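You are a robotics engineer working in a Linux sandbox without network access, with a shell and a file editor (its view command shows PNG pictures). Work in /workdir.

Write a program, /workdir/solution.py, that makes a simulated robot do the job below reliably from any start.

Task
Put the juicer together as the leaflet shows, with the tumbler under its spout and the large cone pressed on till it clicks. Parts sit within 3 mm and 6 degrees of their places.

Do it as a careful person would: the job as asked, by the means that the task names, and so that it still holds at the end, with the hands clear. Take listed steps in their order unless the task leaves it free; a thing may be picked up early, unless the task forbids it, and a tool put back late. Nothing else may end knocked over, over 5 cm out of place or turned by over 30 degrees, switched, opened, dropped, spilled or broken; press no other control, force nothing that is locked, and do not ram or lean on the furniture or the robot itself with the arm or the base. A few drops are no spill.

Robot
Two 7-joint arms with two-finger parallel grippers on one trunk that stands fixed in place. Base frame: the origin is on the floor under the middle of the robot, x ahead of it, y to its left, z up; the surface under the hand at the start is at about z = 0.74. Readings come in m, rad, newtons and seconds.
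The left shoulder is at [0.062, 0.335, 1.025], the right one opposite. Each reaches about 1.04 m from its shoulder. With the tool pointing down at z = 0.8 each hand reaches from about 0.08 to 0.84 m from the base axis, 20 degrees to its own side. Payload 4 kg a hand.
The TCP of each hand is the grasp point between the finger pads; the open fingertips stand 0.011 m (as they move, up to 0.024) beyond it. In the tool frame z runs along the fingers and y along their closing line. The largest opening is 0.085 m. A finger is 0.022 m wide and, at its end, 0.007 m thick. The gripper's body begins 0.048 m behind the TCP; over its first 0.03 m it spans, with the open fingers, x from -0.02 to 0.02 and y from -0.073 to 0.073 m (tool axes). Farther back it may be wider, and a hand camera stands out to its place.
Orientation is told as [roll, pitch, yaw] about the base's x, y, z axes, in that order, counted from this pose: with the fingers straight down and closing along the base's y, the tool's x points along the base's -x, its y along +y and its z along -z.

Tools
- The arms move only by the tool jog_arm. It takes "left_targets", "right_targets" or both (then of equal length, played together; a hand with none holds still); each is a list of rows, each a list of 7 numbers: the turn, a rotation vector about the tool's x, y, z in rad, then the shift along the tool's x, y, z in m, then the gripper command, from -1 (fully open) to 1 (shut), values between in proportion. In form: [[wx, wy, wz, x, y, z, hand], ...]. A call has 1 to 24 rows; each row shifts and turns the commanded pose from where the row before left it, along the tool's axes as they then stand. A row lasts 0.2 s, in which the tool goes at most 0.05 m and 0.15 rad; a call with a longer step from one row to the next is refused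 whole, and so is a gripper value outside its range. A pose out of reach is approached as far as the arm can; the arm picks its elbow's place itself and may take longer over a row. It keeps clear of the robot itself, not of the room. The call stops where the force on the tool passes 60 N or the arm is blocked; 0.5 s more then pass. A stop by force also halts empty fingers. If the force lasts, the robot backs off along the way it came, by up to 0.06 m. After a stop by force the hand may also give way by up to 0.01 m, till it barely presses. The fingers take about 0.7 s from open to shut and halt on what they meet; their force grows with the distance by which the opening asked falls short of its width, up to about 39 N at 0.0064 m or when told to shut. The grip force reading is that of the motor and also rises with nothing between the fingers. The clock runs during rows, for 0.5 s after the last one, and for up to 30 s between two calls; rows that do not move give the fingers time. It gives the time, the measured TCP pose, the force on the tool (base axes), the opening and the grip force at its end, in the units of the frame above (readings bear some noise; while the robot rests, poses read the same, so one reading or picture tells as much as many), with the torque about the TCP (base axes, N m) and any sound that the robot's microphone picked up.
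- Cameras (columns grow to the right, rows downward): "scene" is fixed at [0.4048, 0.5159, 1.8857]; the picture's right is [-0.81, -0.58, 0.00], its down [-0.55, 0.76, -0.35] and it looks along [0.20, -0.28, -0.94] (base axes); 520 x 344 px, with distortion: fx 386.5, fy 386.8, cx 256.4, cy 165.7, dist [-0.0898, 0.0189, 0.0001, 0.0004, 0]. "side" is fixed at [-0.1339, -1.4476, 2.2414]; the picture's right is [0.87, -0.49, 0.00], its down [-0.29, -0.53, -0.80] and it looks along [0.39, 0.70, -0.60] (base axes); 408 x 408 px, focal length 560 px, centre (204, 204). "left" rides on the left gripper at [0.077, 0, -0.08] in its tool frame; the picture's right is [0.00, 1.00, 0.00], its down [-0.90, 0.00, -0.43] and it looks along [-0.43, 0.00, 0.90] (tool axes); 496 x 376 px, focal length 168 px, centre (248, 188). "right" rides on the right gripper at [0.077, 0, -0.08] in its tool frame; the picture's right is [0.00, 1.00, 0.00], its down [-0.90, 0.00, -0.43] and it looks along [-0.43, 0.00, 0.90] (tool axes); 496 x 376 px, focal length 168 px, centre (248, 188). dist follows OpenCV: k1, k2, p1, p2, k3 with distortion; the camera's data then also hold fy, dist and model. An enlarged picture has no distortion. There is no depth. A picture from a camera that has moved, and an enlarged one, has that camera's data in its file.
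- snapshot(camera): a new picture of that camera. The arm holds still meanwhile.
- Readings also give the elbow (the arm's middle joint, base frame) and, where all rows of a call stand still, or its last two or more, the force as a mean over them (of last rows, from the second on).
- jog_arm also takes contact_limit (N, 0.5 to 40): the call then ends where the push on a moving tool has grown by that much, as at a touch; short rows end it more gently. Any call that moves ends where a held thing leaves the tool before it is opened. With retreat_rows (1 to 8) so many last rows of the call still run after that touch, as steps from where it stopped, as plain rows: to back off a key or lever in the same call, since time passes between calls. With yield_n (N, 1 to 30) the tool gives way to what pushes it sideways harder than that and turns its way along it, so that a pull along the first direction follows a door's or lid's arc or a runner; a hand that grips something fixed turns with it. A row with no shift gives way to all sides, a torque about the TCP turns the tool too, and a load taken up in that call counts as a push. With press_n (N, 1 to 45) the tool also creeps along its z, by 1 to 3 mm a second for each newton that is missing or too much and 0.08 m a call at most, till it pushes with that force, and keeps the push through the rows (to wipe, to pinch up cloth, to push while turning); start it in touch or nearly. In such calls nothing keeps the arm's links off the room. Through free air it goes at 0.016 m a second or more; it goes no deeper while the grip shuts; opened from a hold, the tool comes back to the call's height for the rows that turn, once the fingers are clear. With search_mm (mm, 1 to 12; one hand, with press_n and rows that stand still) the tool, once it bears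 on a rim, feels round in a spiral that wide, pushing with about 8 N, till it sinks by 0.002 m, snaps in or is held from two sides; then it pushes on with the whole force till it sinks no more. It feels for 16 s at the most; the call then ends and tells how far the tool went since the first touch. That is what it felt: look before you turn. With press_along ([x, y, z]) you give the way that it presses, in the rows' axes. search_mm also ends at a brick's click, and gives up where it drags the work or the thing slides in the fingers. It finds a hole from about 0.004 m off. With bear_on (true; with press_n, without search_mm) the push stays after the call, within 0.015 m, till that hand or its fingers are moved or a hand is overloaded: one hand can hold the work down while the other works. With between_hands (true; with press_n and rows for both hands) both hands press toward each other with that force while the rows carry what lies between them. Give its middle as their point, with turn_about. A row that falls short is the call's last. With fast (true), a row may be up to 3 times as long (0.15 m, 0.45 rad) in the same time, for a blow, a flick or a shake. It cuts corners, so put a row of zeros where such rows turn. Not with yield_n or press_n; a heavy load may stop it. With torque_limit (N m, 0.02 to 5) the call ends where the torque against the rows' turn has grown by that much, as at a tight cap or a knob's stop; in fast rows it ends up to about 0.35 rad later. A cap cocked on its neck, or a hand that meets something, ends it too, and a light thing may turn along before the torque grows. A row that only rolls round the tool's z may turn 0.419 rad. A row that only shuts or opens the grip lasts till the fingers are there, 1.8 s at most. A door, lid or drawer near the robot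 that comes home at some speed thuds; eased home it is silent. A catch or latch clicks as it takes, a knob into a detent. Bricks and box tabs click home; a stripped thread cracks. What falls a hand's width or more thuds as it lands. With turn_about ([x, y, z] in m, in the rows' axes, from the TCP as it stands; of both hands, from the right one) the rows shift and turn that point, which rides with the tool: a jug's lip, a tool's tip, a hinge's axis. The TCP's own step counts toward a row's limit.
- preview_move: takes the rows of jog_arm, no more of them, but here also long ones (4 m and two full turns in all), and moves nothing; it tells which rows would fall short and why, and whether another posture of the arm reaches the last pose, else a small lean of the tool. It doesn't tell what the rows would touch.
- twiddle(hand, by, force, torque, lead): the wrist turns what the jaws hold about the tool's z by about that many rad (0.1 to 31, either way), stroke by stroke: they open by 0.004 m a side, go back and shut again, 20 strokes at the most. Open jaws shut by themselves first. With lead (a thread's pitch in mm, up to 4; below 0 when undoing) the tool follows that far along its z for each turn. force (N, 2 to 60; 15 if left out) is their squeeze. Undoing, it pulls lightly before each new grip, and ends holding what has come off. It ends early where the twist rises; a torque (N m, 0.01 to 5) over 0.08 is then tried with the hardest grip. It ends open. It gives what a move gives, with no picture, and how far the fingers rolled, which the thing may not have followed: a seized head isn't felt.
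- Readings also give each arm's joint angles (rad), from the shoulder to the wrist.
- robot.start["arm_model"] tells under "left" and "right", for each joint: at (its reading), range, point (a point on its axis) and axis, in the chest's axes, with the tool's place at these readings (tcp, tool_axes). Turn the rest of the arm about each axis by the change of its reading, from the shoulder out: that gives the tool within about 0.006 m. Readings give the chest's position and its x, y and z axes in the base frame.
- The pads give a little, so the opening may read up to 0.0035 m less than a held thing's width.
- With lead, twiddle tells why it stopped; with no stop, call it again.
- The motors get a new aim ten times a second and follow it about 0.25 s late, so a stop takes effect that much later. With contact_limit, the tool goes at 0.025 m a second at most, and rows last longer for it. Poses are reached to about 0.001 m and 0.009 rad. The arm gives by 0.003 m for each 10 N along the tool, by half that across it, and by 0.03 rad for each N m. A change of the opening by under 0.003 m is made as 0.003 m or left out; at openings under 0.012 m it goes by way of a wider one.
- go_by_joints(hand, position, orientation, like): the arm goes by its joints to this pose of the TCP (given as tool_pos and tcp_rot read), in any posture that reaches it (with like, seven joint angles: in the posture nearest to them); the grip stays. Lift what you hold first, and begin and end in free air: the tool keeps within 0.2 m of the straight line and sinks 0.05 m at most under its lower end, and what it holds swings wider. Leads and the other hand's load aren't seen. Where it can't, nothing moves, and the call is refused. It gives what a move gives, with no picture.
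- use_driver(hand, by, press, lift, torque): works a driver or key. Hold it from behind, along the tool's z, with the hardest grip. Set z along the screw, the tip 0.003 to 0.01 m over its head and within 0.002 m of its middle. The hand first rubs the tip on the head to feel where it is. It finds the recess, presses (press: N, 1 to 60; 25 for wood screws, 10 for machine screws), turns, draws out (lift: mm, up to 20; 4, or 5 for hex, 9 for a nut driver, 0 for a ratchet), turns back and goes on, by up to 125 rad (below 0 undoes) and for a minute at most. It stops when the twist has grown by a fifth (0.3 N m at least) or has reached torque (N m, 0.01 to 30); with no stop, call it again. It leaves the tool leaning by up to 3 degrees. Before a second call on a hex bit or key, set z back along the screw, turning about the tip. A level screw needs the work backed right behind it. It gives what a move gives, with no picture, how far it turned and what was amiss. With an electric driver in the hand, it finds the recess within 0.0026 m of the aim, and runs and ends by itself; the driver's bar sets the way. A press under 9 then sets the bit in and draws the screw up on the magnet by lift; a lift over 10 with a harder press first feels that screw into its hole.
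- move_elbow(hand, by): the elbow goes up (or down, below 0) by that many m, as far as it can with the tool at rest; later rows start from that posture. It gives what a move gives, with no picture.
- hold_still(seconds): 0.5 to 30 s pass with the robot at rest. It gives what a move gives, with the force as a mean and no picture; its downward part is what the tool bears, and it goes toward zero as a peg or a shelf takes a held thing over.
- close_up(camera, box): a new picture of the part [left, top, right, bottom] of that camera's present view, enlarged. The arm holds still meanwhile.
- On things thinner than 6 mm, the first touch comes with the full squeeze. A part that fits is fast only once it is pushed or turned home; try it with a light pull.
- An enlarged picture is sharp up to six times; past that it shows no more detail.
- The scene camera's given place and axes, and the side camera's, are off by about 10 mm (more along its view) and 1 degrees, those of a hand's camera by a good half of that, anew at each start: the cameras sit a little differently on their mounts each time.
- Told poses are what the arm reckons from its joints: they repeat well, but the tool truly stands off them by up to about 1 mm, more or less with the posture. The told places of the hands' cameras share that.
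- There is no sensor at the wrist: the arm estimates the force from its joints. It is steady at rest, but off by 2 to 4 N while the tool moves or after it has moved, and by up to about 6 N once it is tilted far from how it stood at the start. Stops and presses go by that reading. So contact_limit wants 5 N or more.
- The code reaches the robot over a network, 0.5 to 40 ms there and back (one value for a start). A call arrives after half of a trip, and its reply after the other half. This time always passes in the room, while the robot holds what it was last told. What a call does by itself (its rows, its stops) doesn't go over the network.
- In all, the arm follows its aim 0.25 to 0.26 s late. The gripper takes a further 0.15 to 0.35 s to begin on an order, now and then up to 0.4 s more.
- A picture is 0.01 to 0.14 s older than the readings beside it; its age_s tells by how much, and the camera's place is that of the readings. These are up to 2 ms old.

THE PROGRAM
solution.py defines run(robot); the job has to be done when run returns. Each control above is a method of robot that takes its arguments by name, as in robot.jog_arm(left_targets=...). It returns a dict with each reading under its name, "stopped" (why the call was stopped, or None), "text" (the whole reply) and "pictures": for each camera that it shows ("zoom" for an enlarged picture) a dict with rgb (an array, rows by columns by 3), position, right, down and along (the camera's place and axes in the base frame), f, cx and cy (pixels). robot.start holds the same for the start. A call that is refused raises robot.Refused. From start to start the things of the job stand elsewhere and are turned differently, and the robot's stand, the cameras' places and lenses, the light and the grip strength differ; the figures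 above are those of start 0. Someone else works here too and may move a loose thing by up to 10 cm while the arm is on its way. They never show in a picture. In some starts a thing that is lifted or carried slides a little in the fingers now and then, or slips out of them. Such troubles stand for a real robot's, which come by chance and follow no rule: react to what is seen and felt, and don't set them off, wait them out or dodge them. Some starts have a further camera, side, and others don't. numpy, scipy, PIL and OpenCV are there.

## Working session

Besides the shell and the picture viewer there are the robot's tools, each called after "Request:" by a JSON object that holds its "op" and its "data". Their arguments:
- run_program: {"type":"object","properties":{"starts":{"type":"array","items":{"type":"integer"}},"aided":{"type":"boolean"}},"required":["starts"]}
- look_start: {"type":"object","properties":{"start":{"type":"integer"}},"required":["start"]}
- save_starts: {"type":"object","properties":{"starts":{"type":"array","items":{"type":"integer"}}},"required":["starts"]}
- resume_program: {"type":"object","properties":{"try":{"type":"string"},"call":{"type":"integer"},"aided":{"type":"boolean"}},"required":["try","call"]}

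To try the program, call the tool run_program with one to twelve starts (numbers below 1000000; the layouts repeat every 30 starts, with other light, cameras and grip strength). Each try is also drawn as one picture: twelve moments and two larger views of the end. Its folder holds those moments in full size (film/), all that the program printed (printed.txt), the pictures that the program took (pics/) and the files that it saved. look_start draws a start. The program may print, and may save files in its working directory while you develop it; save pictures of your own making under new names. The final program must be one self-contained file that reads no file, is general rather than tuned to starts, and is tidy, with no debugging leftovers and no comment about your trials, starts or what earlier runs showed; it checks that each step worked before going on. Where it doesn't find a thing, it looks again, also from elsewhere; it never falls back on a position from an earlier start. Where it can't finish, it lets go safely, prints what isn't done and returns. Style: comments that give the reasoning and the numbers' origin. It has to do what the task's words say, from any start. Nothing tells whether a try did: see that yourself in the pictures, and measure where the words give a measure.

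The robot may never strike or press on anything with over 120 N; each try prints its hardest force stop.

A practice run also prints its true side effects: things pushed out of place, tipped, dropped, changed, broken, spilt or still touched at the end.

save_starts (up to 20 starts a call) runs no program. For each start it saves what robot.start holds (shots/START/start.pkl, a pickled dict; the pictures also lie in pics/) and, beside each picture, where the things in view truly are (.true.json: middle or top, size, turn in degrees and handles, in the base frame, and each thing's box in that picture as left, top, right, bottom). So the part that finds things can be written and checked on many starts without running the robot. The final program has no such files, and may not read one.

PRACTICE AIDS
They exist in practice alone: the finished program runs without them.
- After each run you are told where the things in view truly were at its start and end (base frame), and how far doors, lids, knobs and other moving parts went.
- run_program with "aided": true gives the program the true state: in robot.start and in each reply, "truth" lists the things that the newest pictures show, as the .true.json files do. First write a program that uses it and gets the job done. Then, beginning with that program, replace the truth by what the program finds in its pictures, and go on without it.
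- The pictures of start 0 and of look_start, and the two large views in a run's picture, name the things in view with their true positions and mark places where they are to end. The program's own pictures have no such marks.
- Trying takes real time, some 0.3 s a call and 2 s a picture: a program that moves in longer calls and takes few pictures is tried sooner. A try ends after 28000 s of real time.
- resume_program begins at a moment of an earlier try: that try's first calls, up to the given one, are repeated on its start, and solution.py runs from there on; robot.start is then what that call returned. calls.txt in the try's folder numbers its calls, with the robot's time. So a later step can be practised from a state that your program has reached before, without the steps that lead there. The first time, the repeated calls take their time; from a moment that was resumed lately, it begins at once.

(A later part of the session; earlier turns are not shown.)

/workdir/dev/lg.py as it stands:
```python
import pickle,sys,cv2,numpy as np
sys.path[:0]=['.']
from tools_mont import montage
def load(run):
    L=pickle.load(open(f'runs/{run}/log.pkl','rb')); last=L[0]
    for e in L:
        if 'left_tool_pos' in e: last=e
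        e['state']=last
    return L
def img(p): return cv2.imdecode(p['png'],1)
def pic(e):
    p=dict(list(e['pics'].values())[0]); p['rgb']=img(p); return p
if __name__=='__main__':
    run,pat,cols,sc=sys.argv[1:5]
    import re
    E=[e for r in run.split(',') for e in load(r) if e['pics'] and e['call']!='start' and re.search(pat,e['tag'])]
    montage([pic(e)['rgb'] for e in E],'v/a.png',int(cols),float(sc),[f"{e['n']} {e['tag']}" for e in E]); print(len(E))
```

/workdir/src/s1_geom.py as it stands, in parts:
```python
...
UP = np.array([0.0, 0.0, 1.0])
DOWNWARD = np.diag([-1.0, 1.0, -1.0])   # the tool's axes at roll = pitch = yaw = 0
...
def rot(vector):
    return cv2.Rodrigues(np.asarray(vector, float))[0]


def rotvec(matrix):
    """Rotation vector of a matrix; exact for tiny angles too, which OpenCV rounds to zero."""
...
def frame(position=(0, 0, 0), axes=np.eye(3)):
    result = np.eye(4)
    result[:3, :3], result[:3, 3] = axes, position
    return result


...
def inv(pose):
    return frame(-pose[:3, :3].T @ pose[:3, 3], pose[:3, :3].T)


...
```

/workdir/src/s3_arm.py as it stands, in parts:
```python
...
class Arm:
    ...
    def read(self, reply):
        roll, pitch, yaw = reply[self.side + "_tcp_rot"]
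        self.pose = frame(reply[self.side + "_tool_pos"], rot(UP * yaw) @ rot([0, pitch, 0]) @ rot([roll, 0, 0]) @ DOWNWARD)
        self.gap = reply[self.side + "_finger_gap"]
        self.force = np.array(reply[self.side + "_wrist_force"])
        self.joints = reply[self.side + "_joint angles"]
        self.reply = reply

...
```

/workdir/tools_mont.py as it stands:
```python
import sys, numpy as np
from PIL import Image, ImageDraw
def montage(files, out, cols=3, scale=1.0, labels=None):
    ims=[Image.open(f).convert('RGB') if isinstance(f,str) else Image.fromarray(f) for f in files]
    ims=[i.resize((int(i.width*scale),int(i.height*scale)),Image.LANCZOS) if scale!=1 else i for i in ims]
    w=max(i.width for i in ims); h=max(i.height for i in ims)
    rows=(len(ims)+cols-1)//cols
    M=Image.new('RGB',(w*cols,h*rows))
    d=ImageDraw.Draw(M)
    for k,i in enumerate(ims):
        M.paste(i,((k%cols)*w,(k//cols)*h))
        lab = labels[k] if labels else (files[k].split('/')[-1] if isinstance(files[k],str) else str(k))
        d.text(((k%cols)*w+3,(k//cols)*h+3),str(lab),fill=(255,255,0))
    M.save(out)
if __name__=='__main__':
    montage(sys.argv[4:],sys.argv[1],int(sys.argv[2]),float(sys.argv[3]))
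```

View /workdir/v/a.png

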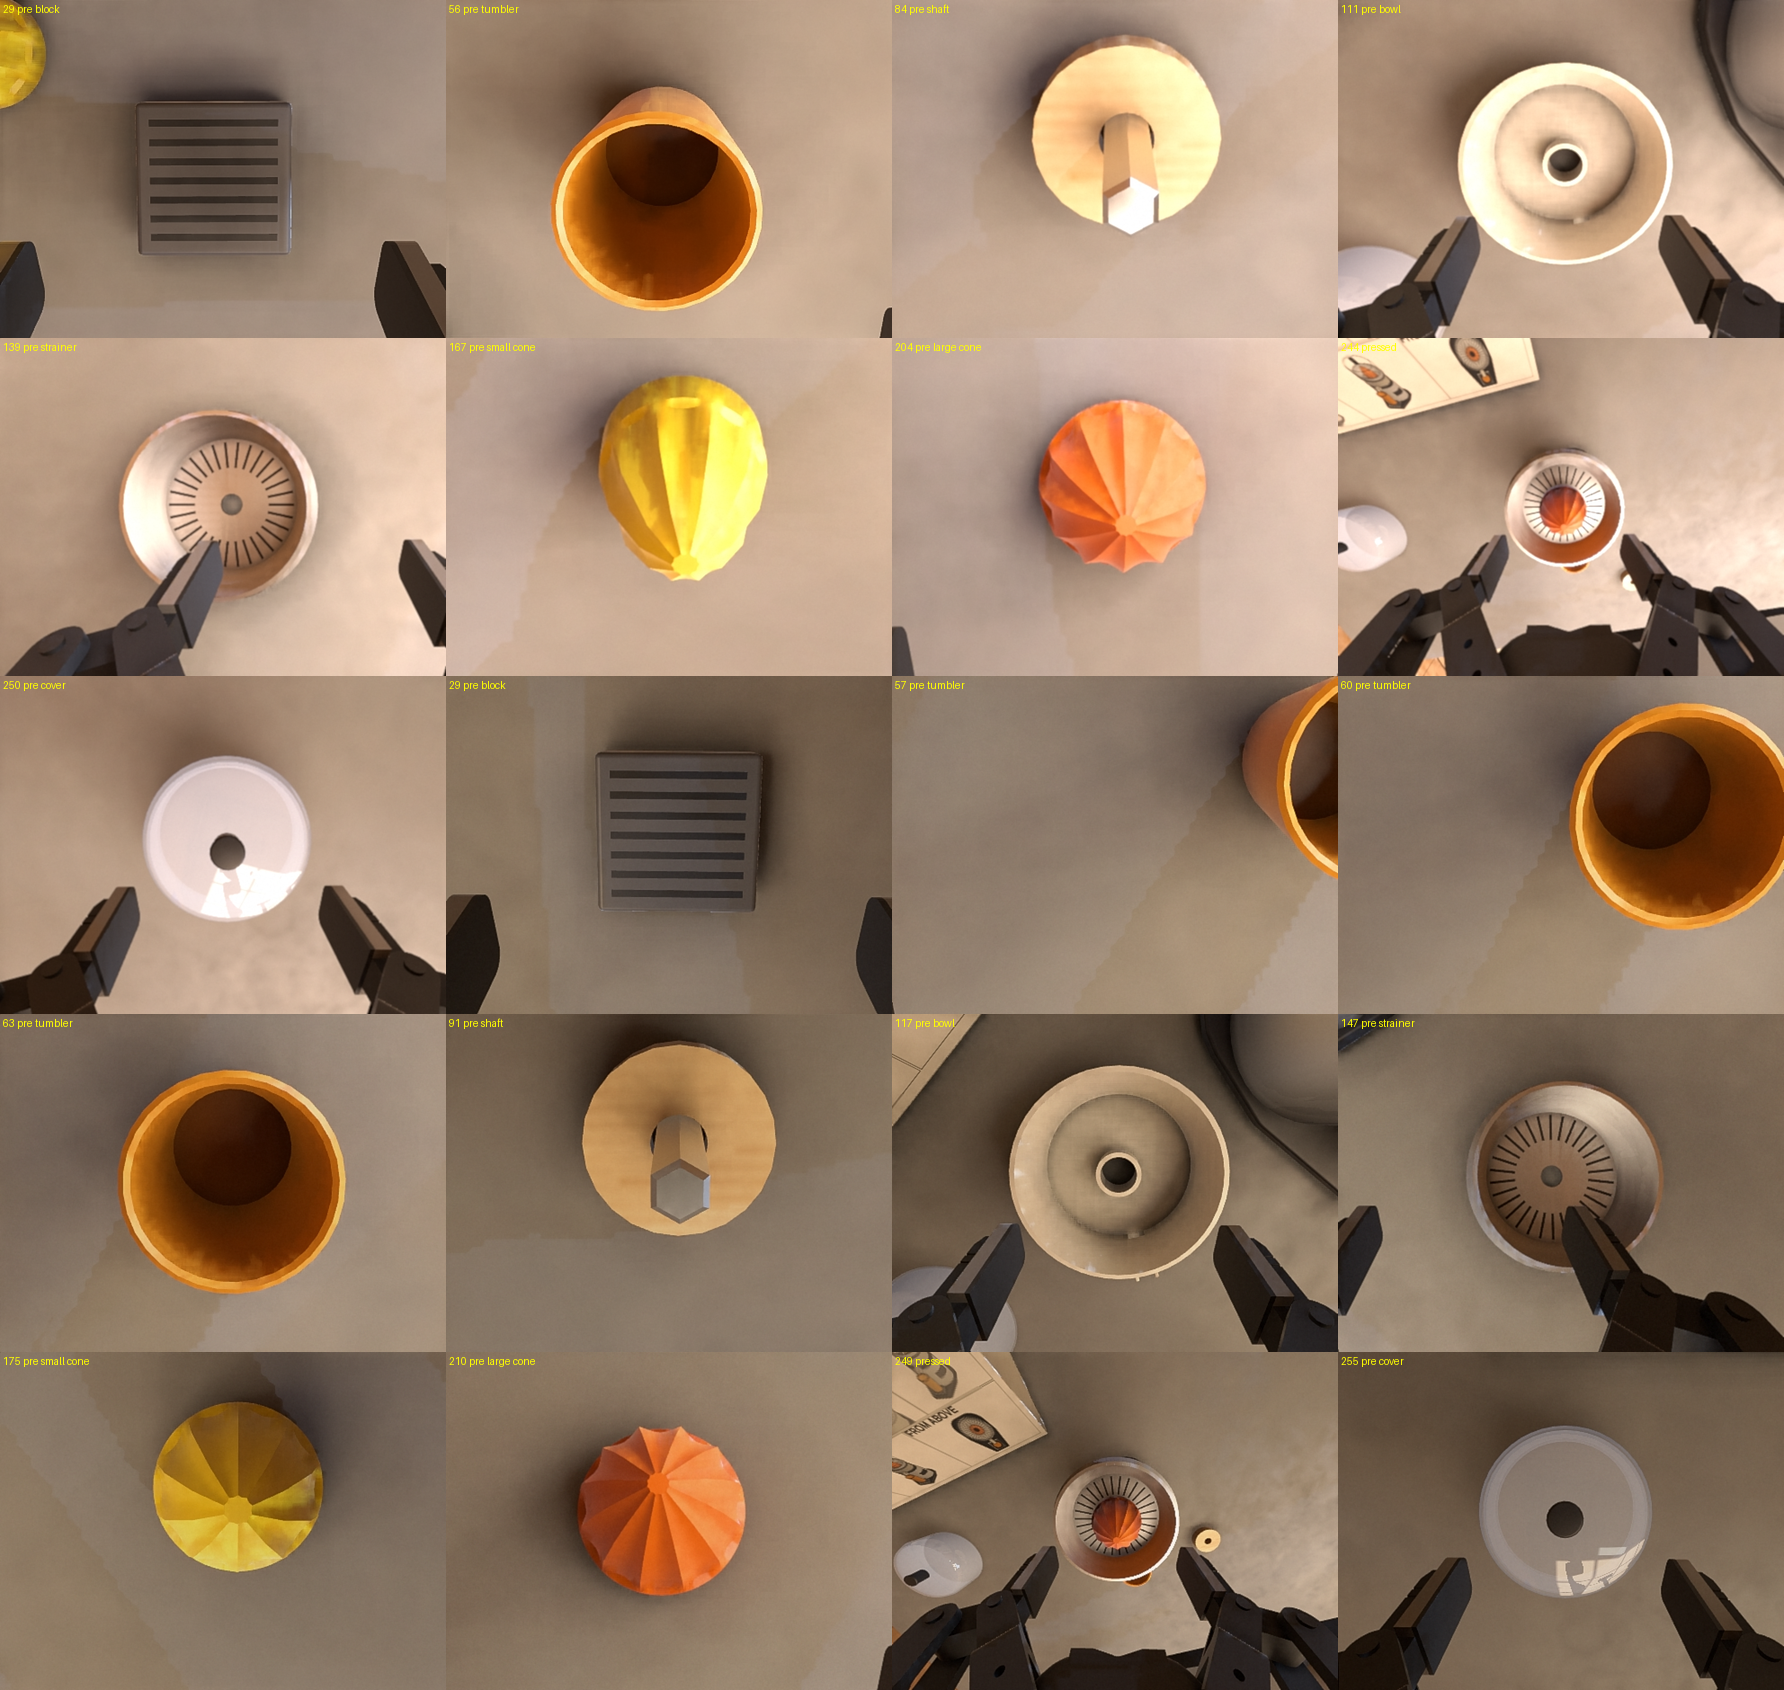

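```bash
cd /workdir; python dev/lg.py 008_start10 '^(held|hover|base)' 6 0.66; cp v/a.png v/b.png; python dev/lg.py 008_start8 '^(held|hover|after)' 6 0.66
```

```text
24
24
```

View /workdir/v/b.png

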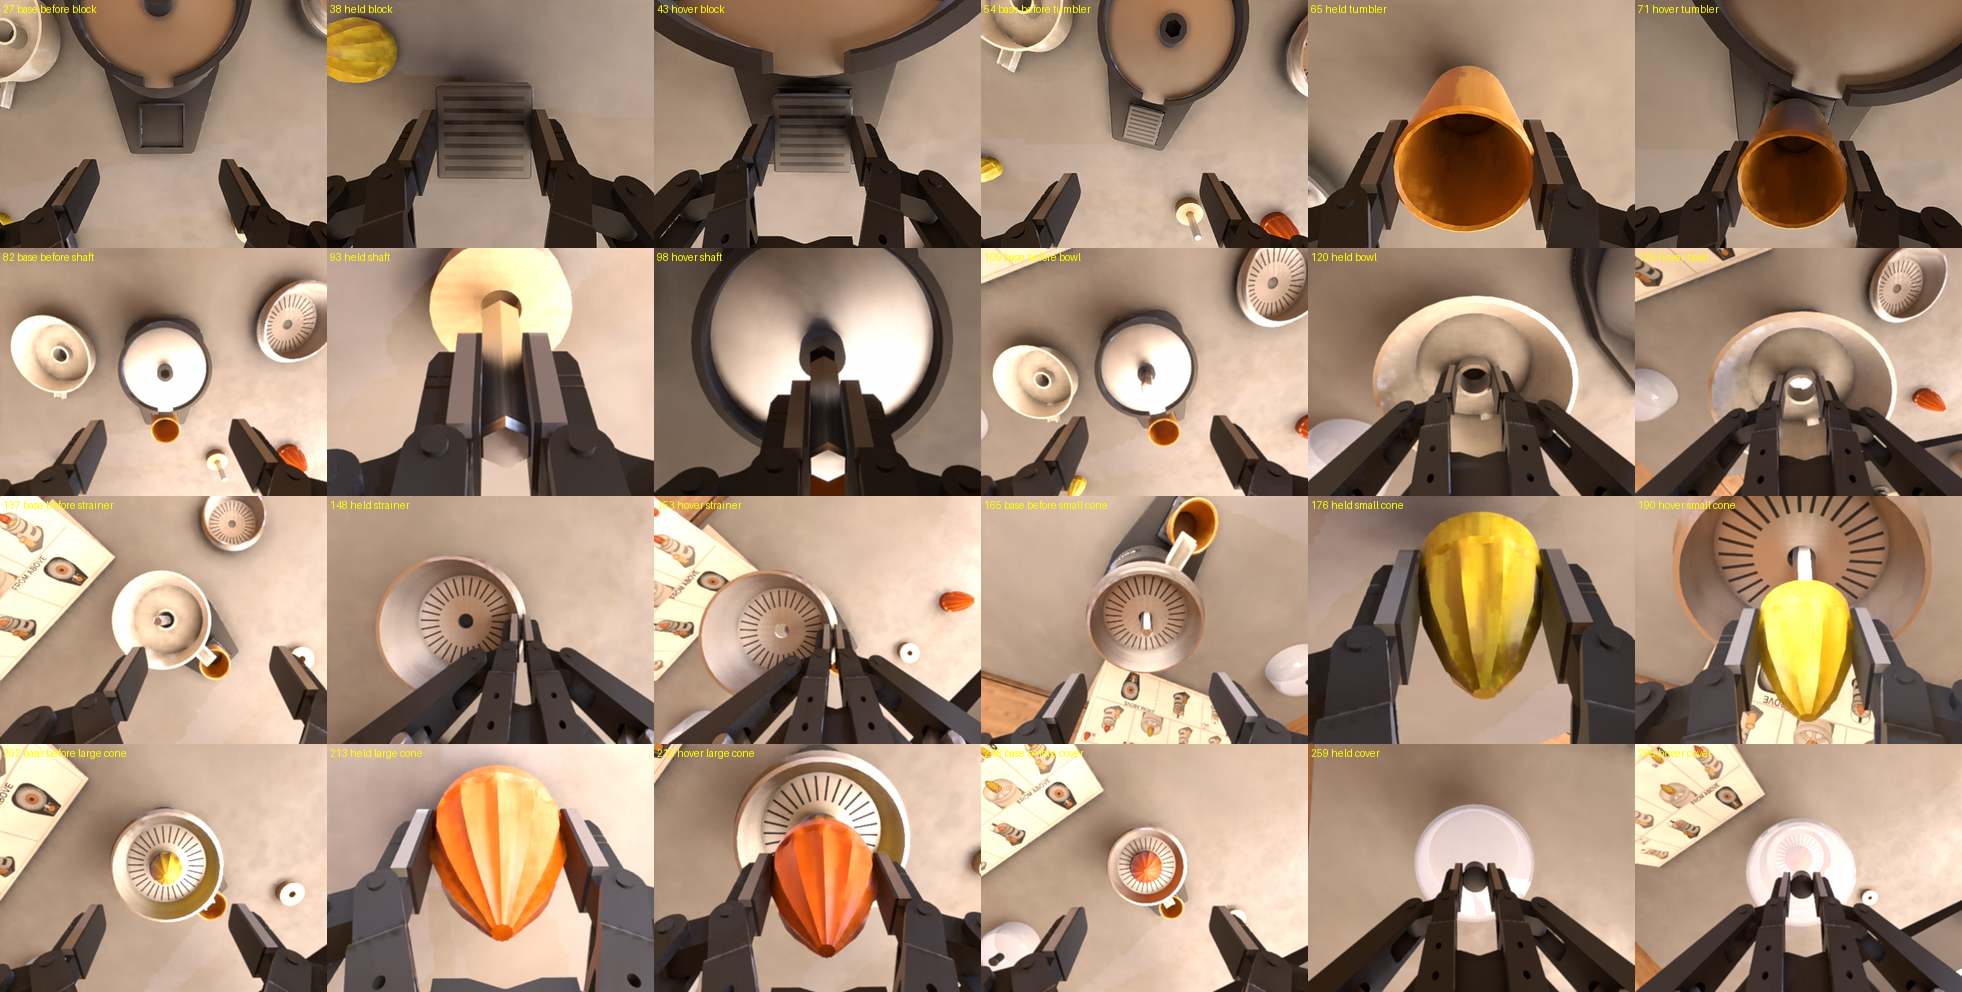

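View /workdir/v/a.png

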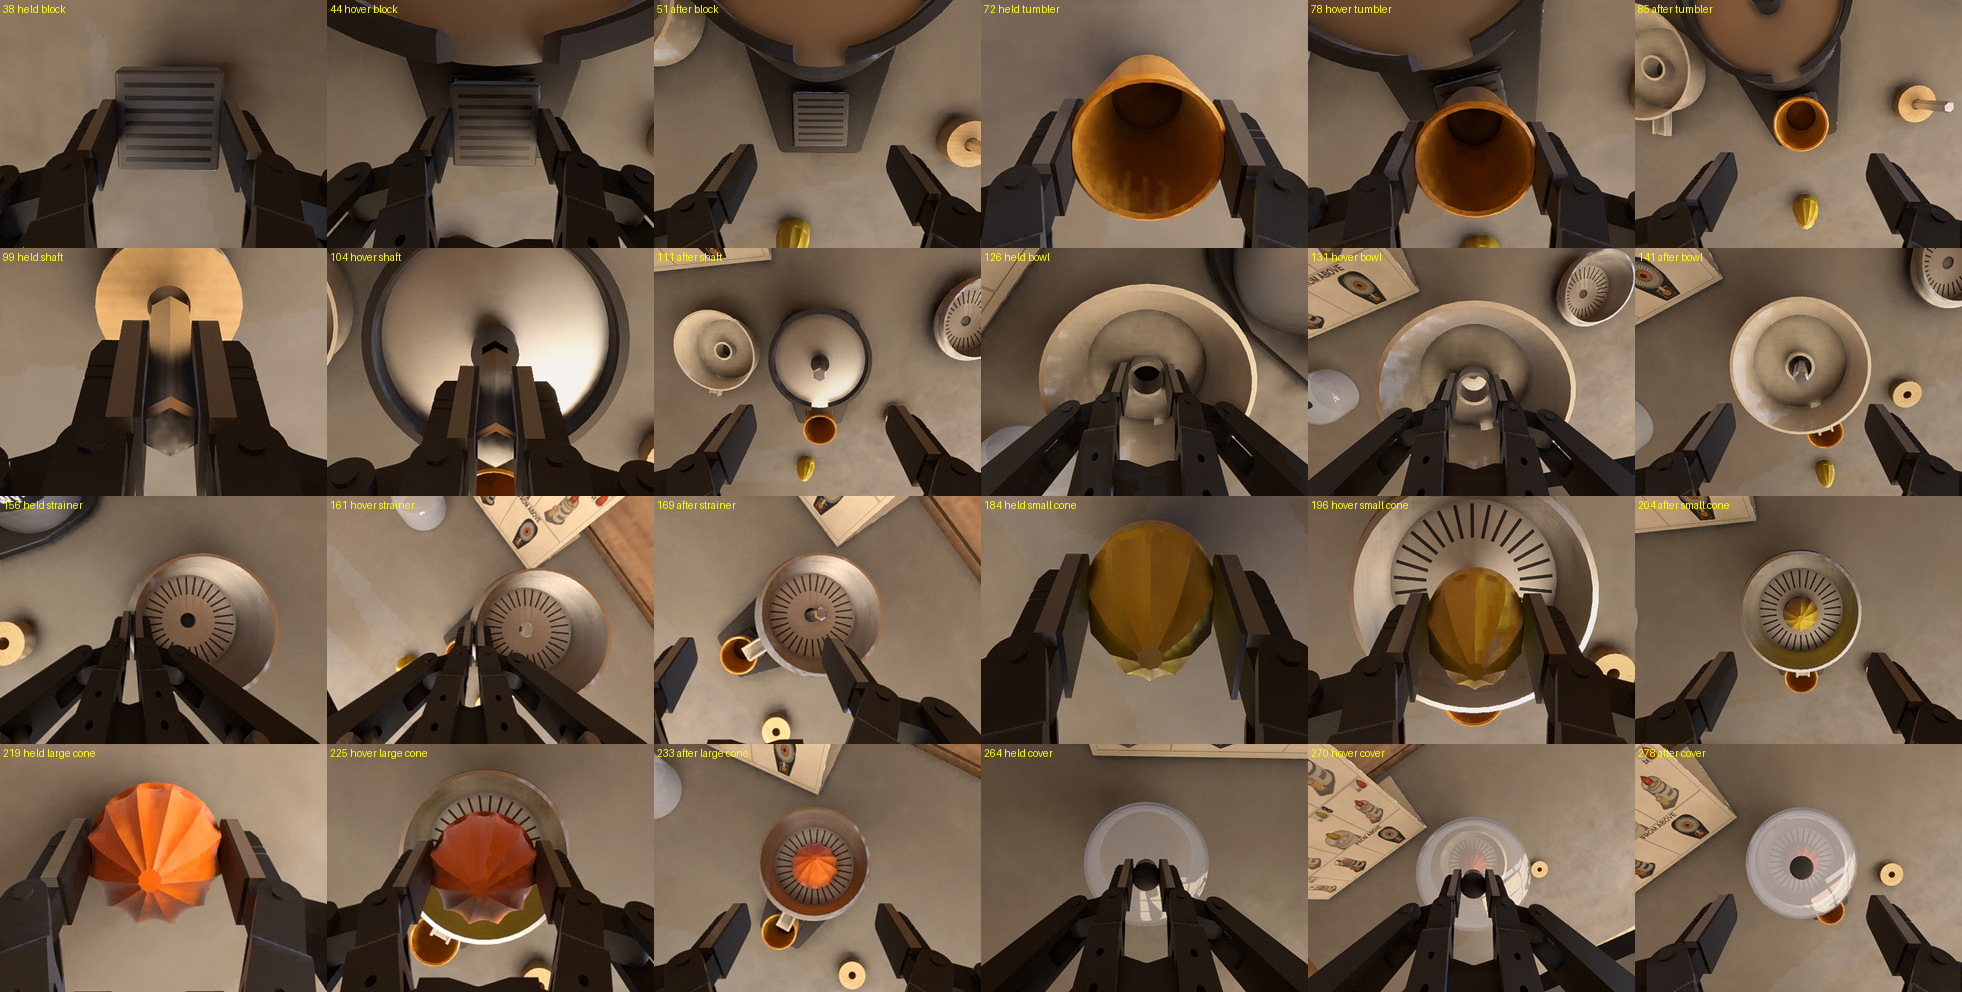

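```bash
cd /workdir; cat > dev/t0.py <<'E'
import sys; sys.path[:0]=['dev','.']
exec(open('src/s1_geom.py').read()); exec(open('src/s3_arm.py').read())
from lg import *
import json,glob
np.set_printoptions(precision=4,suppress=True,linewidth=170)
L=load('008_start10')
for e in [e for e in L if e['pics'] and e['call']!='start'][:60:7]:
    p=pic(e); s=e['kw']['camera']; st=e['state']; r,pt,y=st[s+'_tcp_rot']
    T=frame(st[s+'_tool_pos'],rot(UP*y)@rot([0,pt,0])@rot([r,0,0])@DOWNWARD)
    C=frame(p['position'],np.column_stack([p['right'],p['down'],p['along']]))
    M=inv(T)@C; print(e['tag'],e['kw'],p['f'],p['cx'],p['cy'],M[:3,3],M[:3,2],M[:3,0])
for k in range(20):
    d=json.load(open(f'shots/{k}/pics/000_scene.true.json'))
    d=d['things'] if isinstance(d,dict) else d
    o=[(t['name'][:7],t.get('centre'),t.get('size'),t.get('yaw'),t.get('foot_top_z')) for t in d if any(w in t['name'] for w in('leaf','oat','napk'))]
    if k<6: print(k,o)
    st=pickle.load(open(f'shots/{k}/start.pkl','rb')); print(k,[(st['pictures'][s]['f'],st['pictures'][s]['cx'],st['pictures'][s]['rgb'].shape) for s in('left','right')],st['chest position'])
E
python dev/t0.py
```

```text
survey {'camera': 'left'} 168.5 248.0 188.0 [ 0.0776  0.0003 -0.0806] [-0.4283 -0.0008  0.9036] [0.0005 1.     0.0011]
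fingers {'camera': 'right', 'box': [110, 170, 386, 376]} 302.8 248.0 38.1 [ 0.0773  0.0019 -0.0799] [-0.4286  0.0004  0.9036] [-0.0003  1.     -0.0005]
held block {'camera': 'right', 'box': [122, 133, 374, 324]} 331.6 248.0 108.3 [ 0.077   0.0018 -0.0797] [-0.4286  0.0011  0.9035] [ 0.001   1.0001 -0.0008]
hover tumbler {'camera': 'right', 'box': [121, 109, 372, 299]} 332.9 251.0 156.4 [ 0.0771  0.0021 -0.08  ] [-0.4286  0.0002  0.9035] [ 0.0001  1.     -0.0001]
seated shaft {'camera': 'left'} 168.5 248.0 188.0 [ 0.0773 -0.0002 -0.0807] [-0.4296  0.0002  0.903 ] [0.0003 1.     0.    ]
after bowl {'camera': 'left', 'box': [82, 57, 412, 308]} 252.4 249.5 196.2 [ 0.0779 -0.0003 -0.0808] [-0.4295  0.0006  0.903 ] [ 0.0001  1.     -0.0004]
base before small cone {'camera': 'left', 'box': [83, 39, 413, 290]} 252.4 248.0 223.2 [ 0.0775  0.0001 -0.0804] [-0.4312  0.0001  0.9022] [0.0005 1.     0.0001]
after small cone {'camera': 'left', 'box': [82, 56, 412, 306]} 253.2 249.5 198.5 [ 0.0775  0.0002 -0.0803] [-0.4319 -0.0011  0.9019] [0.0005 1.     0.0014]
pressed {'camera': 'left'} 168.5 248.0 188.0 [ 0.0772  0.0002 -0.0806] [-0.4292 -0.0014  0.9032] [0.0004 1.     0.0018]
0 []
0 [(168.5, 248.0, (376, 496, 3)), (168.5, 248.0, (376, 496, 3))] [-0.0003, 0.0001, 1.025]
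1 []
1 [(168.5, 248.0, (376, 496, 3)), (168.5, 248.0, (376, 496, 3))] [0.0, 0.0001, 1.0247]
2 []
2 [(168.5, 248.0, (376, 496, 3)), (168.5, 248.0, (376, 496, 3))] [-0.0, -0.0, 1.0247]
3 []
3 [(168.5, 248.0, (376, 496, 3)), (168.5, 248.0, (376, 496, 3))] [0.0, 0.0001, 1.0247]
4 []
4 [(168.5, 248.0, (376, 496, 3)), (168.5, 248.0, (376, 496, 3))] [0.0001, -0.0, 1.0247]
5 []
5 [(168.5, 248.0, (376, 496, 3)), (168.5, 248.0, (376, 496, 3))] [-0.0, 0.0001, 1.0248]
6 [(168.5, 248.0, (376, 496, 3)), (168.5, 248.0, (376, 496, 3))] [0.0, -0.0, 1.0249]
7 [(168.5, 248.0, (376, 496, 3)), (168.5, 248.0, (376, 496, 3))] [0.0001, 0.0, 1.0248]
8 [(168.5, 248.0, (376, 496, 3)), (168.5, 248.0, (376, 496, 3))] [0.0, -0.0, 1.0249]
9 [(168.5, 248.0, (376, 496, 3)), (168.5, 248.0, (376, 496, 3))] [-0.0001, 0.0, 1.0249]
10 [(168.5, 248.0, (376, 496, 3)), (168.5, 248.0, (376, 496, 3))] [-0.0, 0.0001, 1.025]
11 [(168.5, 248.0, (376, 496, 3)), (168.5, 248.0, (376, 496, 3))] [0.0001, -0.0, 1.0249]
12 [(168.5, 248.0, (376, 496, 3)), (168.5, 248.0, (376, 496, 3))] [-0.0, -0.0, 1.0247]
13 [(168.5, 248.0, (376, 496, 3)), (168.5, 248.0, (376, 496, 3))] [0.0001, -0.0001, 1.0247]
14 [(168.5, 248.0, (376, 496, 3)), (168.5, 248.0, (376, 496, 3))] [-0.0, 0.0, 1.0248]
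15 [(168.5, 248.0, (376, 496, 3)), (168.5, 248.0, (376, 496, 3))] [0.0, 0.0001, 1.0247]
16 [(168.5, 248.0, (376, 496, 3)), (168.5, 248.0, (376, 496, 3))] [-0.0002, 0.0, 1.0249]
17 [(168.5, 248.0, (376, 496, 3)), (168.5, 248.0, (376, 496, 3))] [-0.0001, 0.0, 1.0249]
18 [(168.5, 248.0, (376, 496, 3)), (168.5, 248.0, (376, 496, 3))] [0.0001, -0.0002, 1.0248]
19 [(168.5, 248.0, (376, 496, 3)), (168.5, 248.0, (376, 496, 3))] [-0.0001, -0.0001, 1.0249]
```

```bash
cd /workdir; cat > dev/t0.py <<'E'
import sys; sys.path[:0]=['dev','.']
exec(open('src/s1_geom.py').read()); exec(open('src/s3_arm.py').read())
from lg import *
import json,glob
np.set_printoptions(precision=5,suppress=True,linewidth=170)
L=load('008_start10')
def tool(st,s):
    r,pt,y=st[s+'_tcp_rot']; return frame(st[s+'_tool_pos'],rot(UP*y)@rot([0,pt,0])@rot([r,0,0])@DOWNWARD)
def cam(p): return frame(p['position'],np.column_stack([p['right'],p['down'],p['along']]))
for s in('left','right'):
    M0=inv(tool(L[0],s))@cam(L[0]['pics'][s]); print(s,M0[:3,3],L[0]['pics'][s]['position'],L[0]['pics'][s]['right'],L[0][s+'_tool_pos'],L[0][s+'_tcp_rot'])
    D=[]
    for e in [e for e in L if s in e['pics'] and e['call']!='start' or e['pics'] and e['kw'].get('camera')==s]:
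        p=list(e['pics'].values())[0]; M=inv(M0)@inv(tool(e['state'],s))@cam(p); D.append([*M[:3,3],*rotvec(M[:3,:3])])
    print(np.mean(D,0)*1e3,np.std(D,0)*1e3)
for a,b in zip(L,L[1:]):
    if a['pics'] and b['pics'] and a['call']!='start' and a['kw']['camera']==b['kw']['camera']:
        p,q=[list(e['pics'].values())[0] for e in(a,b)]; print(a['tag'],b['tag'],np.subtract(p['position'],q['position']),np.subtract(p['along'],q['along']))
# readings of the resting arm
print([ (e['left_tool_pos'],e['left_tcp_rot']) for e in L[30:40] if 'left_tool_pos' in e])
print({t['name']:{k:v for k,v in t.items() if k!='name'} for t in L[0]['truth'] if any(w in t['name'] for w in('leaf','oat','napk','sheet','card'))}, [t['name'] for t in L[0]['truth']])
E
python dev/t0.py
```

```text
left [ 0.07744  0.0004  -0.08076] [0.3749 0.3015 1.117 ] [-0.0002  1.     -0.0007] [0.4525, 0.3011, 1.0364] [0.0, -0.002, 0.0]
[-0.30641 -0.1132   0.07256  1.41782  0.12351  0.17311] [0.14887 0.1542  0.15365 0.96422 0.616   0.58305]
right [ 0.077   0.0019 -0.0795] [ 0.3523 -0.1623  1.1718] [0.0001 1.     0.    ] [0.4293, -0.1642, 1.0923] [0.0, 0.0, 0.0]
[ 0.04208 -0.07385 -0.26779  2.25665  0.24453 -0.44516] [0.16881 0.15678 0.15186 0.78325 0.61689 0.69884]
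survey fingers [-0.0001  0.0001  0.    ] [ 0.     -0.0001  0.    ]
survey fingers [0. 0. 0.] [-0.0002  0.      0.    ]
survey fingers [ 0.     -0.0001  0.    ] [-0.0002  0.      0.    ]
survey fingers [0. 0. 0.] [-0.0001 -0.0002  0.    ]
under underwide [-0.0002  0.0001  0.    ] [0.0002 0.     0.    ]
[([0.3601, 0.52, 1.0793], [0.003, 0.0, 1.901]), ([0.36, 0.52, 1.0794], [0.003, 0.0, 1.901]), ([0.3601, 0.52, 1.0793], [0.003, 0.0, 1.901]), ([0.36, 0.52, 1.0793], [0.003, 0.0, 1.901]), ([0.36, 0.52, 1.0794], [0.003, 0.0, 1.901]), ([0.3601, 0.52, 1.0793], [0.003, 0.0, 1.901]), ([0.3601, 0.52, 1.0793], [0.003, 0.0, 1.901]), ([0.3601, 0.52, 1.0793], [0.003, 0.0, 1.901]), ([0.36, 0.52, 1.0794], [0.003, 0.0, 1.901])]
{} ['juicer base', 'drip block', 'amber tumbler', 'drive shaft', 'juice bowl', 'pulp strainer', 'small cone', 'dust cover', 'large cone', 'shaft stand']
```

```bash
cd /workdir; cat > dev/t1.py <<'E'
import sys; sys.path[:0]=['dev','.']
exec(open('src/s1_geom.py').read()); exec(open('src/s3_arm.py').read())
from lg import *
import glob
np.set_printoptions(precision=3,suppress=True,linewidth=170)
def cam(p): return frame(p['position'],np.column_stack([p['right'],p['down'],p['along']]))
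sift=cv2.SIFT_create(contrastThreshold=.02)
for r in (0,1,2,4,5,7,9,11,12,13,14,17):
    L=load(f'009_start{r}'); V=[pic(e) for e in L if e['tag']=='survey' and e['pics'] and e['kw']['camera']=='left']
    pts=[]
    F=[sift.detectAndCompute(cv2.resize(cv2.cvtColor(p['rgb'],cv2.COLOR_RGB2GRAY),None,fx=2,fy=2,interpolation=cv2.INTER_CUBIC),None) for p in V]
    for i,j in((0,1),(1,2)):
        for m,n in cv2.BFMatcher().knnMatch(F[i][1],F[j][1],2):
            if m.distance>.8*n.distance: continue
            rays=[]
            for k,q in((i,m.queryIdx),(j,m.trainIdx)):
                u=np.array(F[k][0][q].pt)/2; C=cam(V[k]); d=C[:3,:3]@[(u[0]-248)/168.5,(u[1]-188)/168.5,1]; rays.append((C[:3,3],d))
            A=np.column_stack([rays[0][1],-rays[1][1]]); t=np.linalg.lstsq(A,rays[1][0]-rays[0][0],rcond=None)[0]
            a,b=[o+d*s for (o,d),s in zip(rays,t)]
            if np.linalg.norm(a-b)<.004 and a[0]>.8 and a[2]>.7: pts.append(a)
    pts=np.array(pts)
    if len(pts)<5: print(r,'few'); continue
    co=np.polyfit(pts[:,0],pts[:,2],1)
    print(r,len(pts),'min',np.percentile(pts,3,axis=0),'max',np.percentile(pts,97,axis=0),'slope',co[0].round(2),'x at table',((.74-co[1])/co[0]).round(3))
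E
python dev/t1.py; python dev/lg.py 009_start0,009_start1,009_start13 'survey' 5 0.75
```

```text
0 138 min [0.923 0.151 0.753] max [1.2   0.525 0.866] slope 1.65 x at table 0.926
1 144 min [0.909 0.038 0.763] max [1.026 0.501 0.877] slope 1.4 x at table 0.91
2 151 min [0.896 0.176 0.751] max [0.981 0.54  1.259] slope 1.04 x at table 0.836
4 194 min [0.842 0.066 0.752] max [0.995 0.587 1.438] slope 1.59 x at table 0.847
5 55 min [0.813 0.034 0.759] max [32.487 54.151 41.761] slope 1.37 x at table 0.841
7 108 min [0.847 0.112 0.765] max [0.969 0.569 0.89 ] slope 0.51 x at table 0.723
9 90 min [0.854 0.136 0.754] max [0.939 0.471 0.894] slope 1.55 x at table 0.842
11 73 min [0.839 0.129 0.779] max [0.929 0.449 0.908] slope 1.29 x at table 0.806
12 173 min [0.867 0.092 0.758] max [5.435 3.524 4.999] slope 1.27 x at table 0.926
13 183 min [0.847 0.063 0.756] max [1.118 0.507 1.203] slope 1.07 x at table 0.823
14 104 min [0.837 0.168 0.768] max [2.146 0.967 2.147] slope 1.81 x at table 0.821
17 169 min [0.908 0.031 0.766] max [1.403 0.748 1.932] slope 0.81 x at table 0.795
15
```

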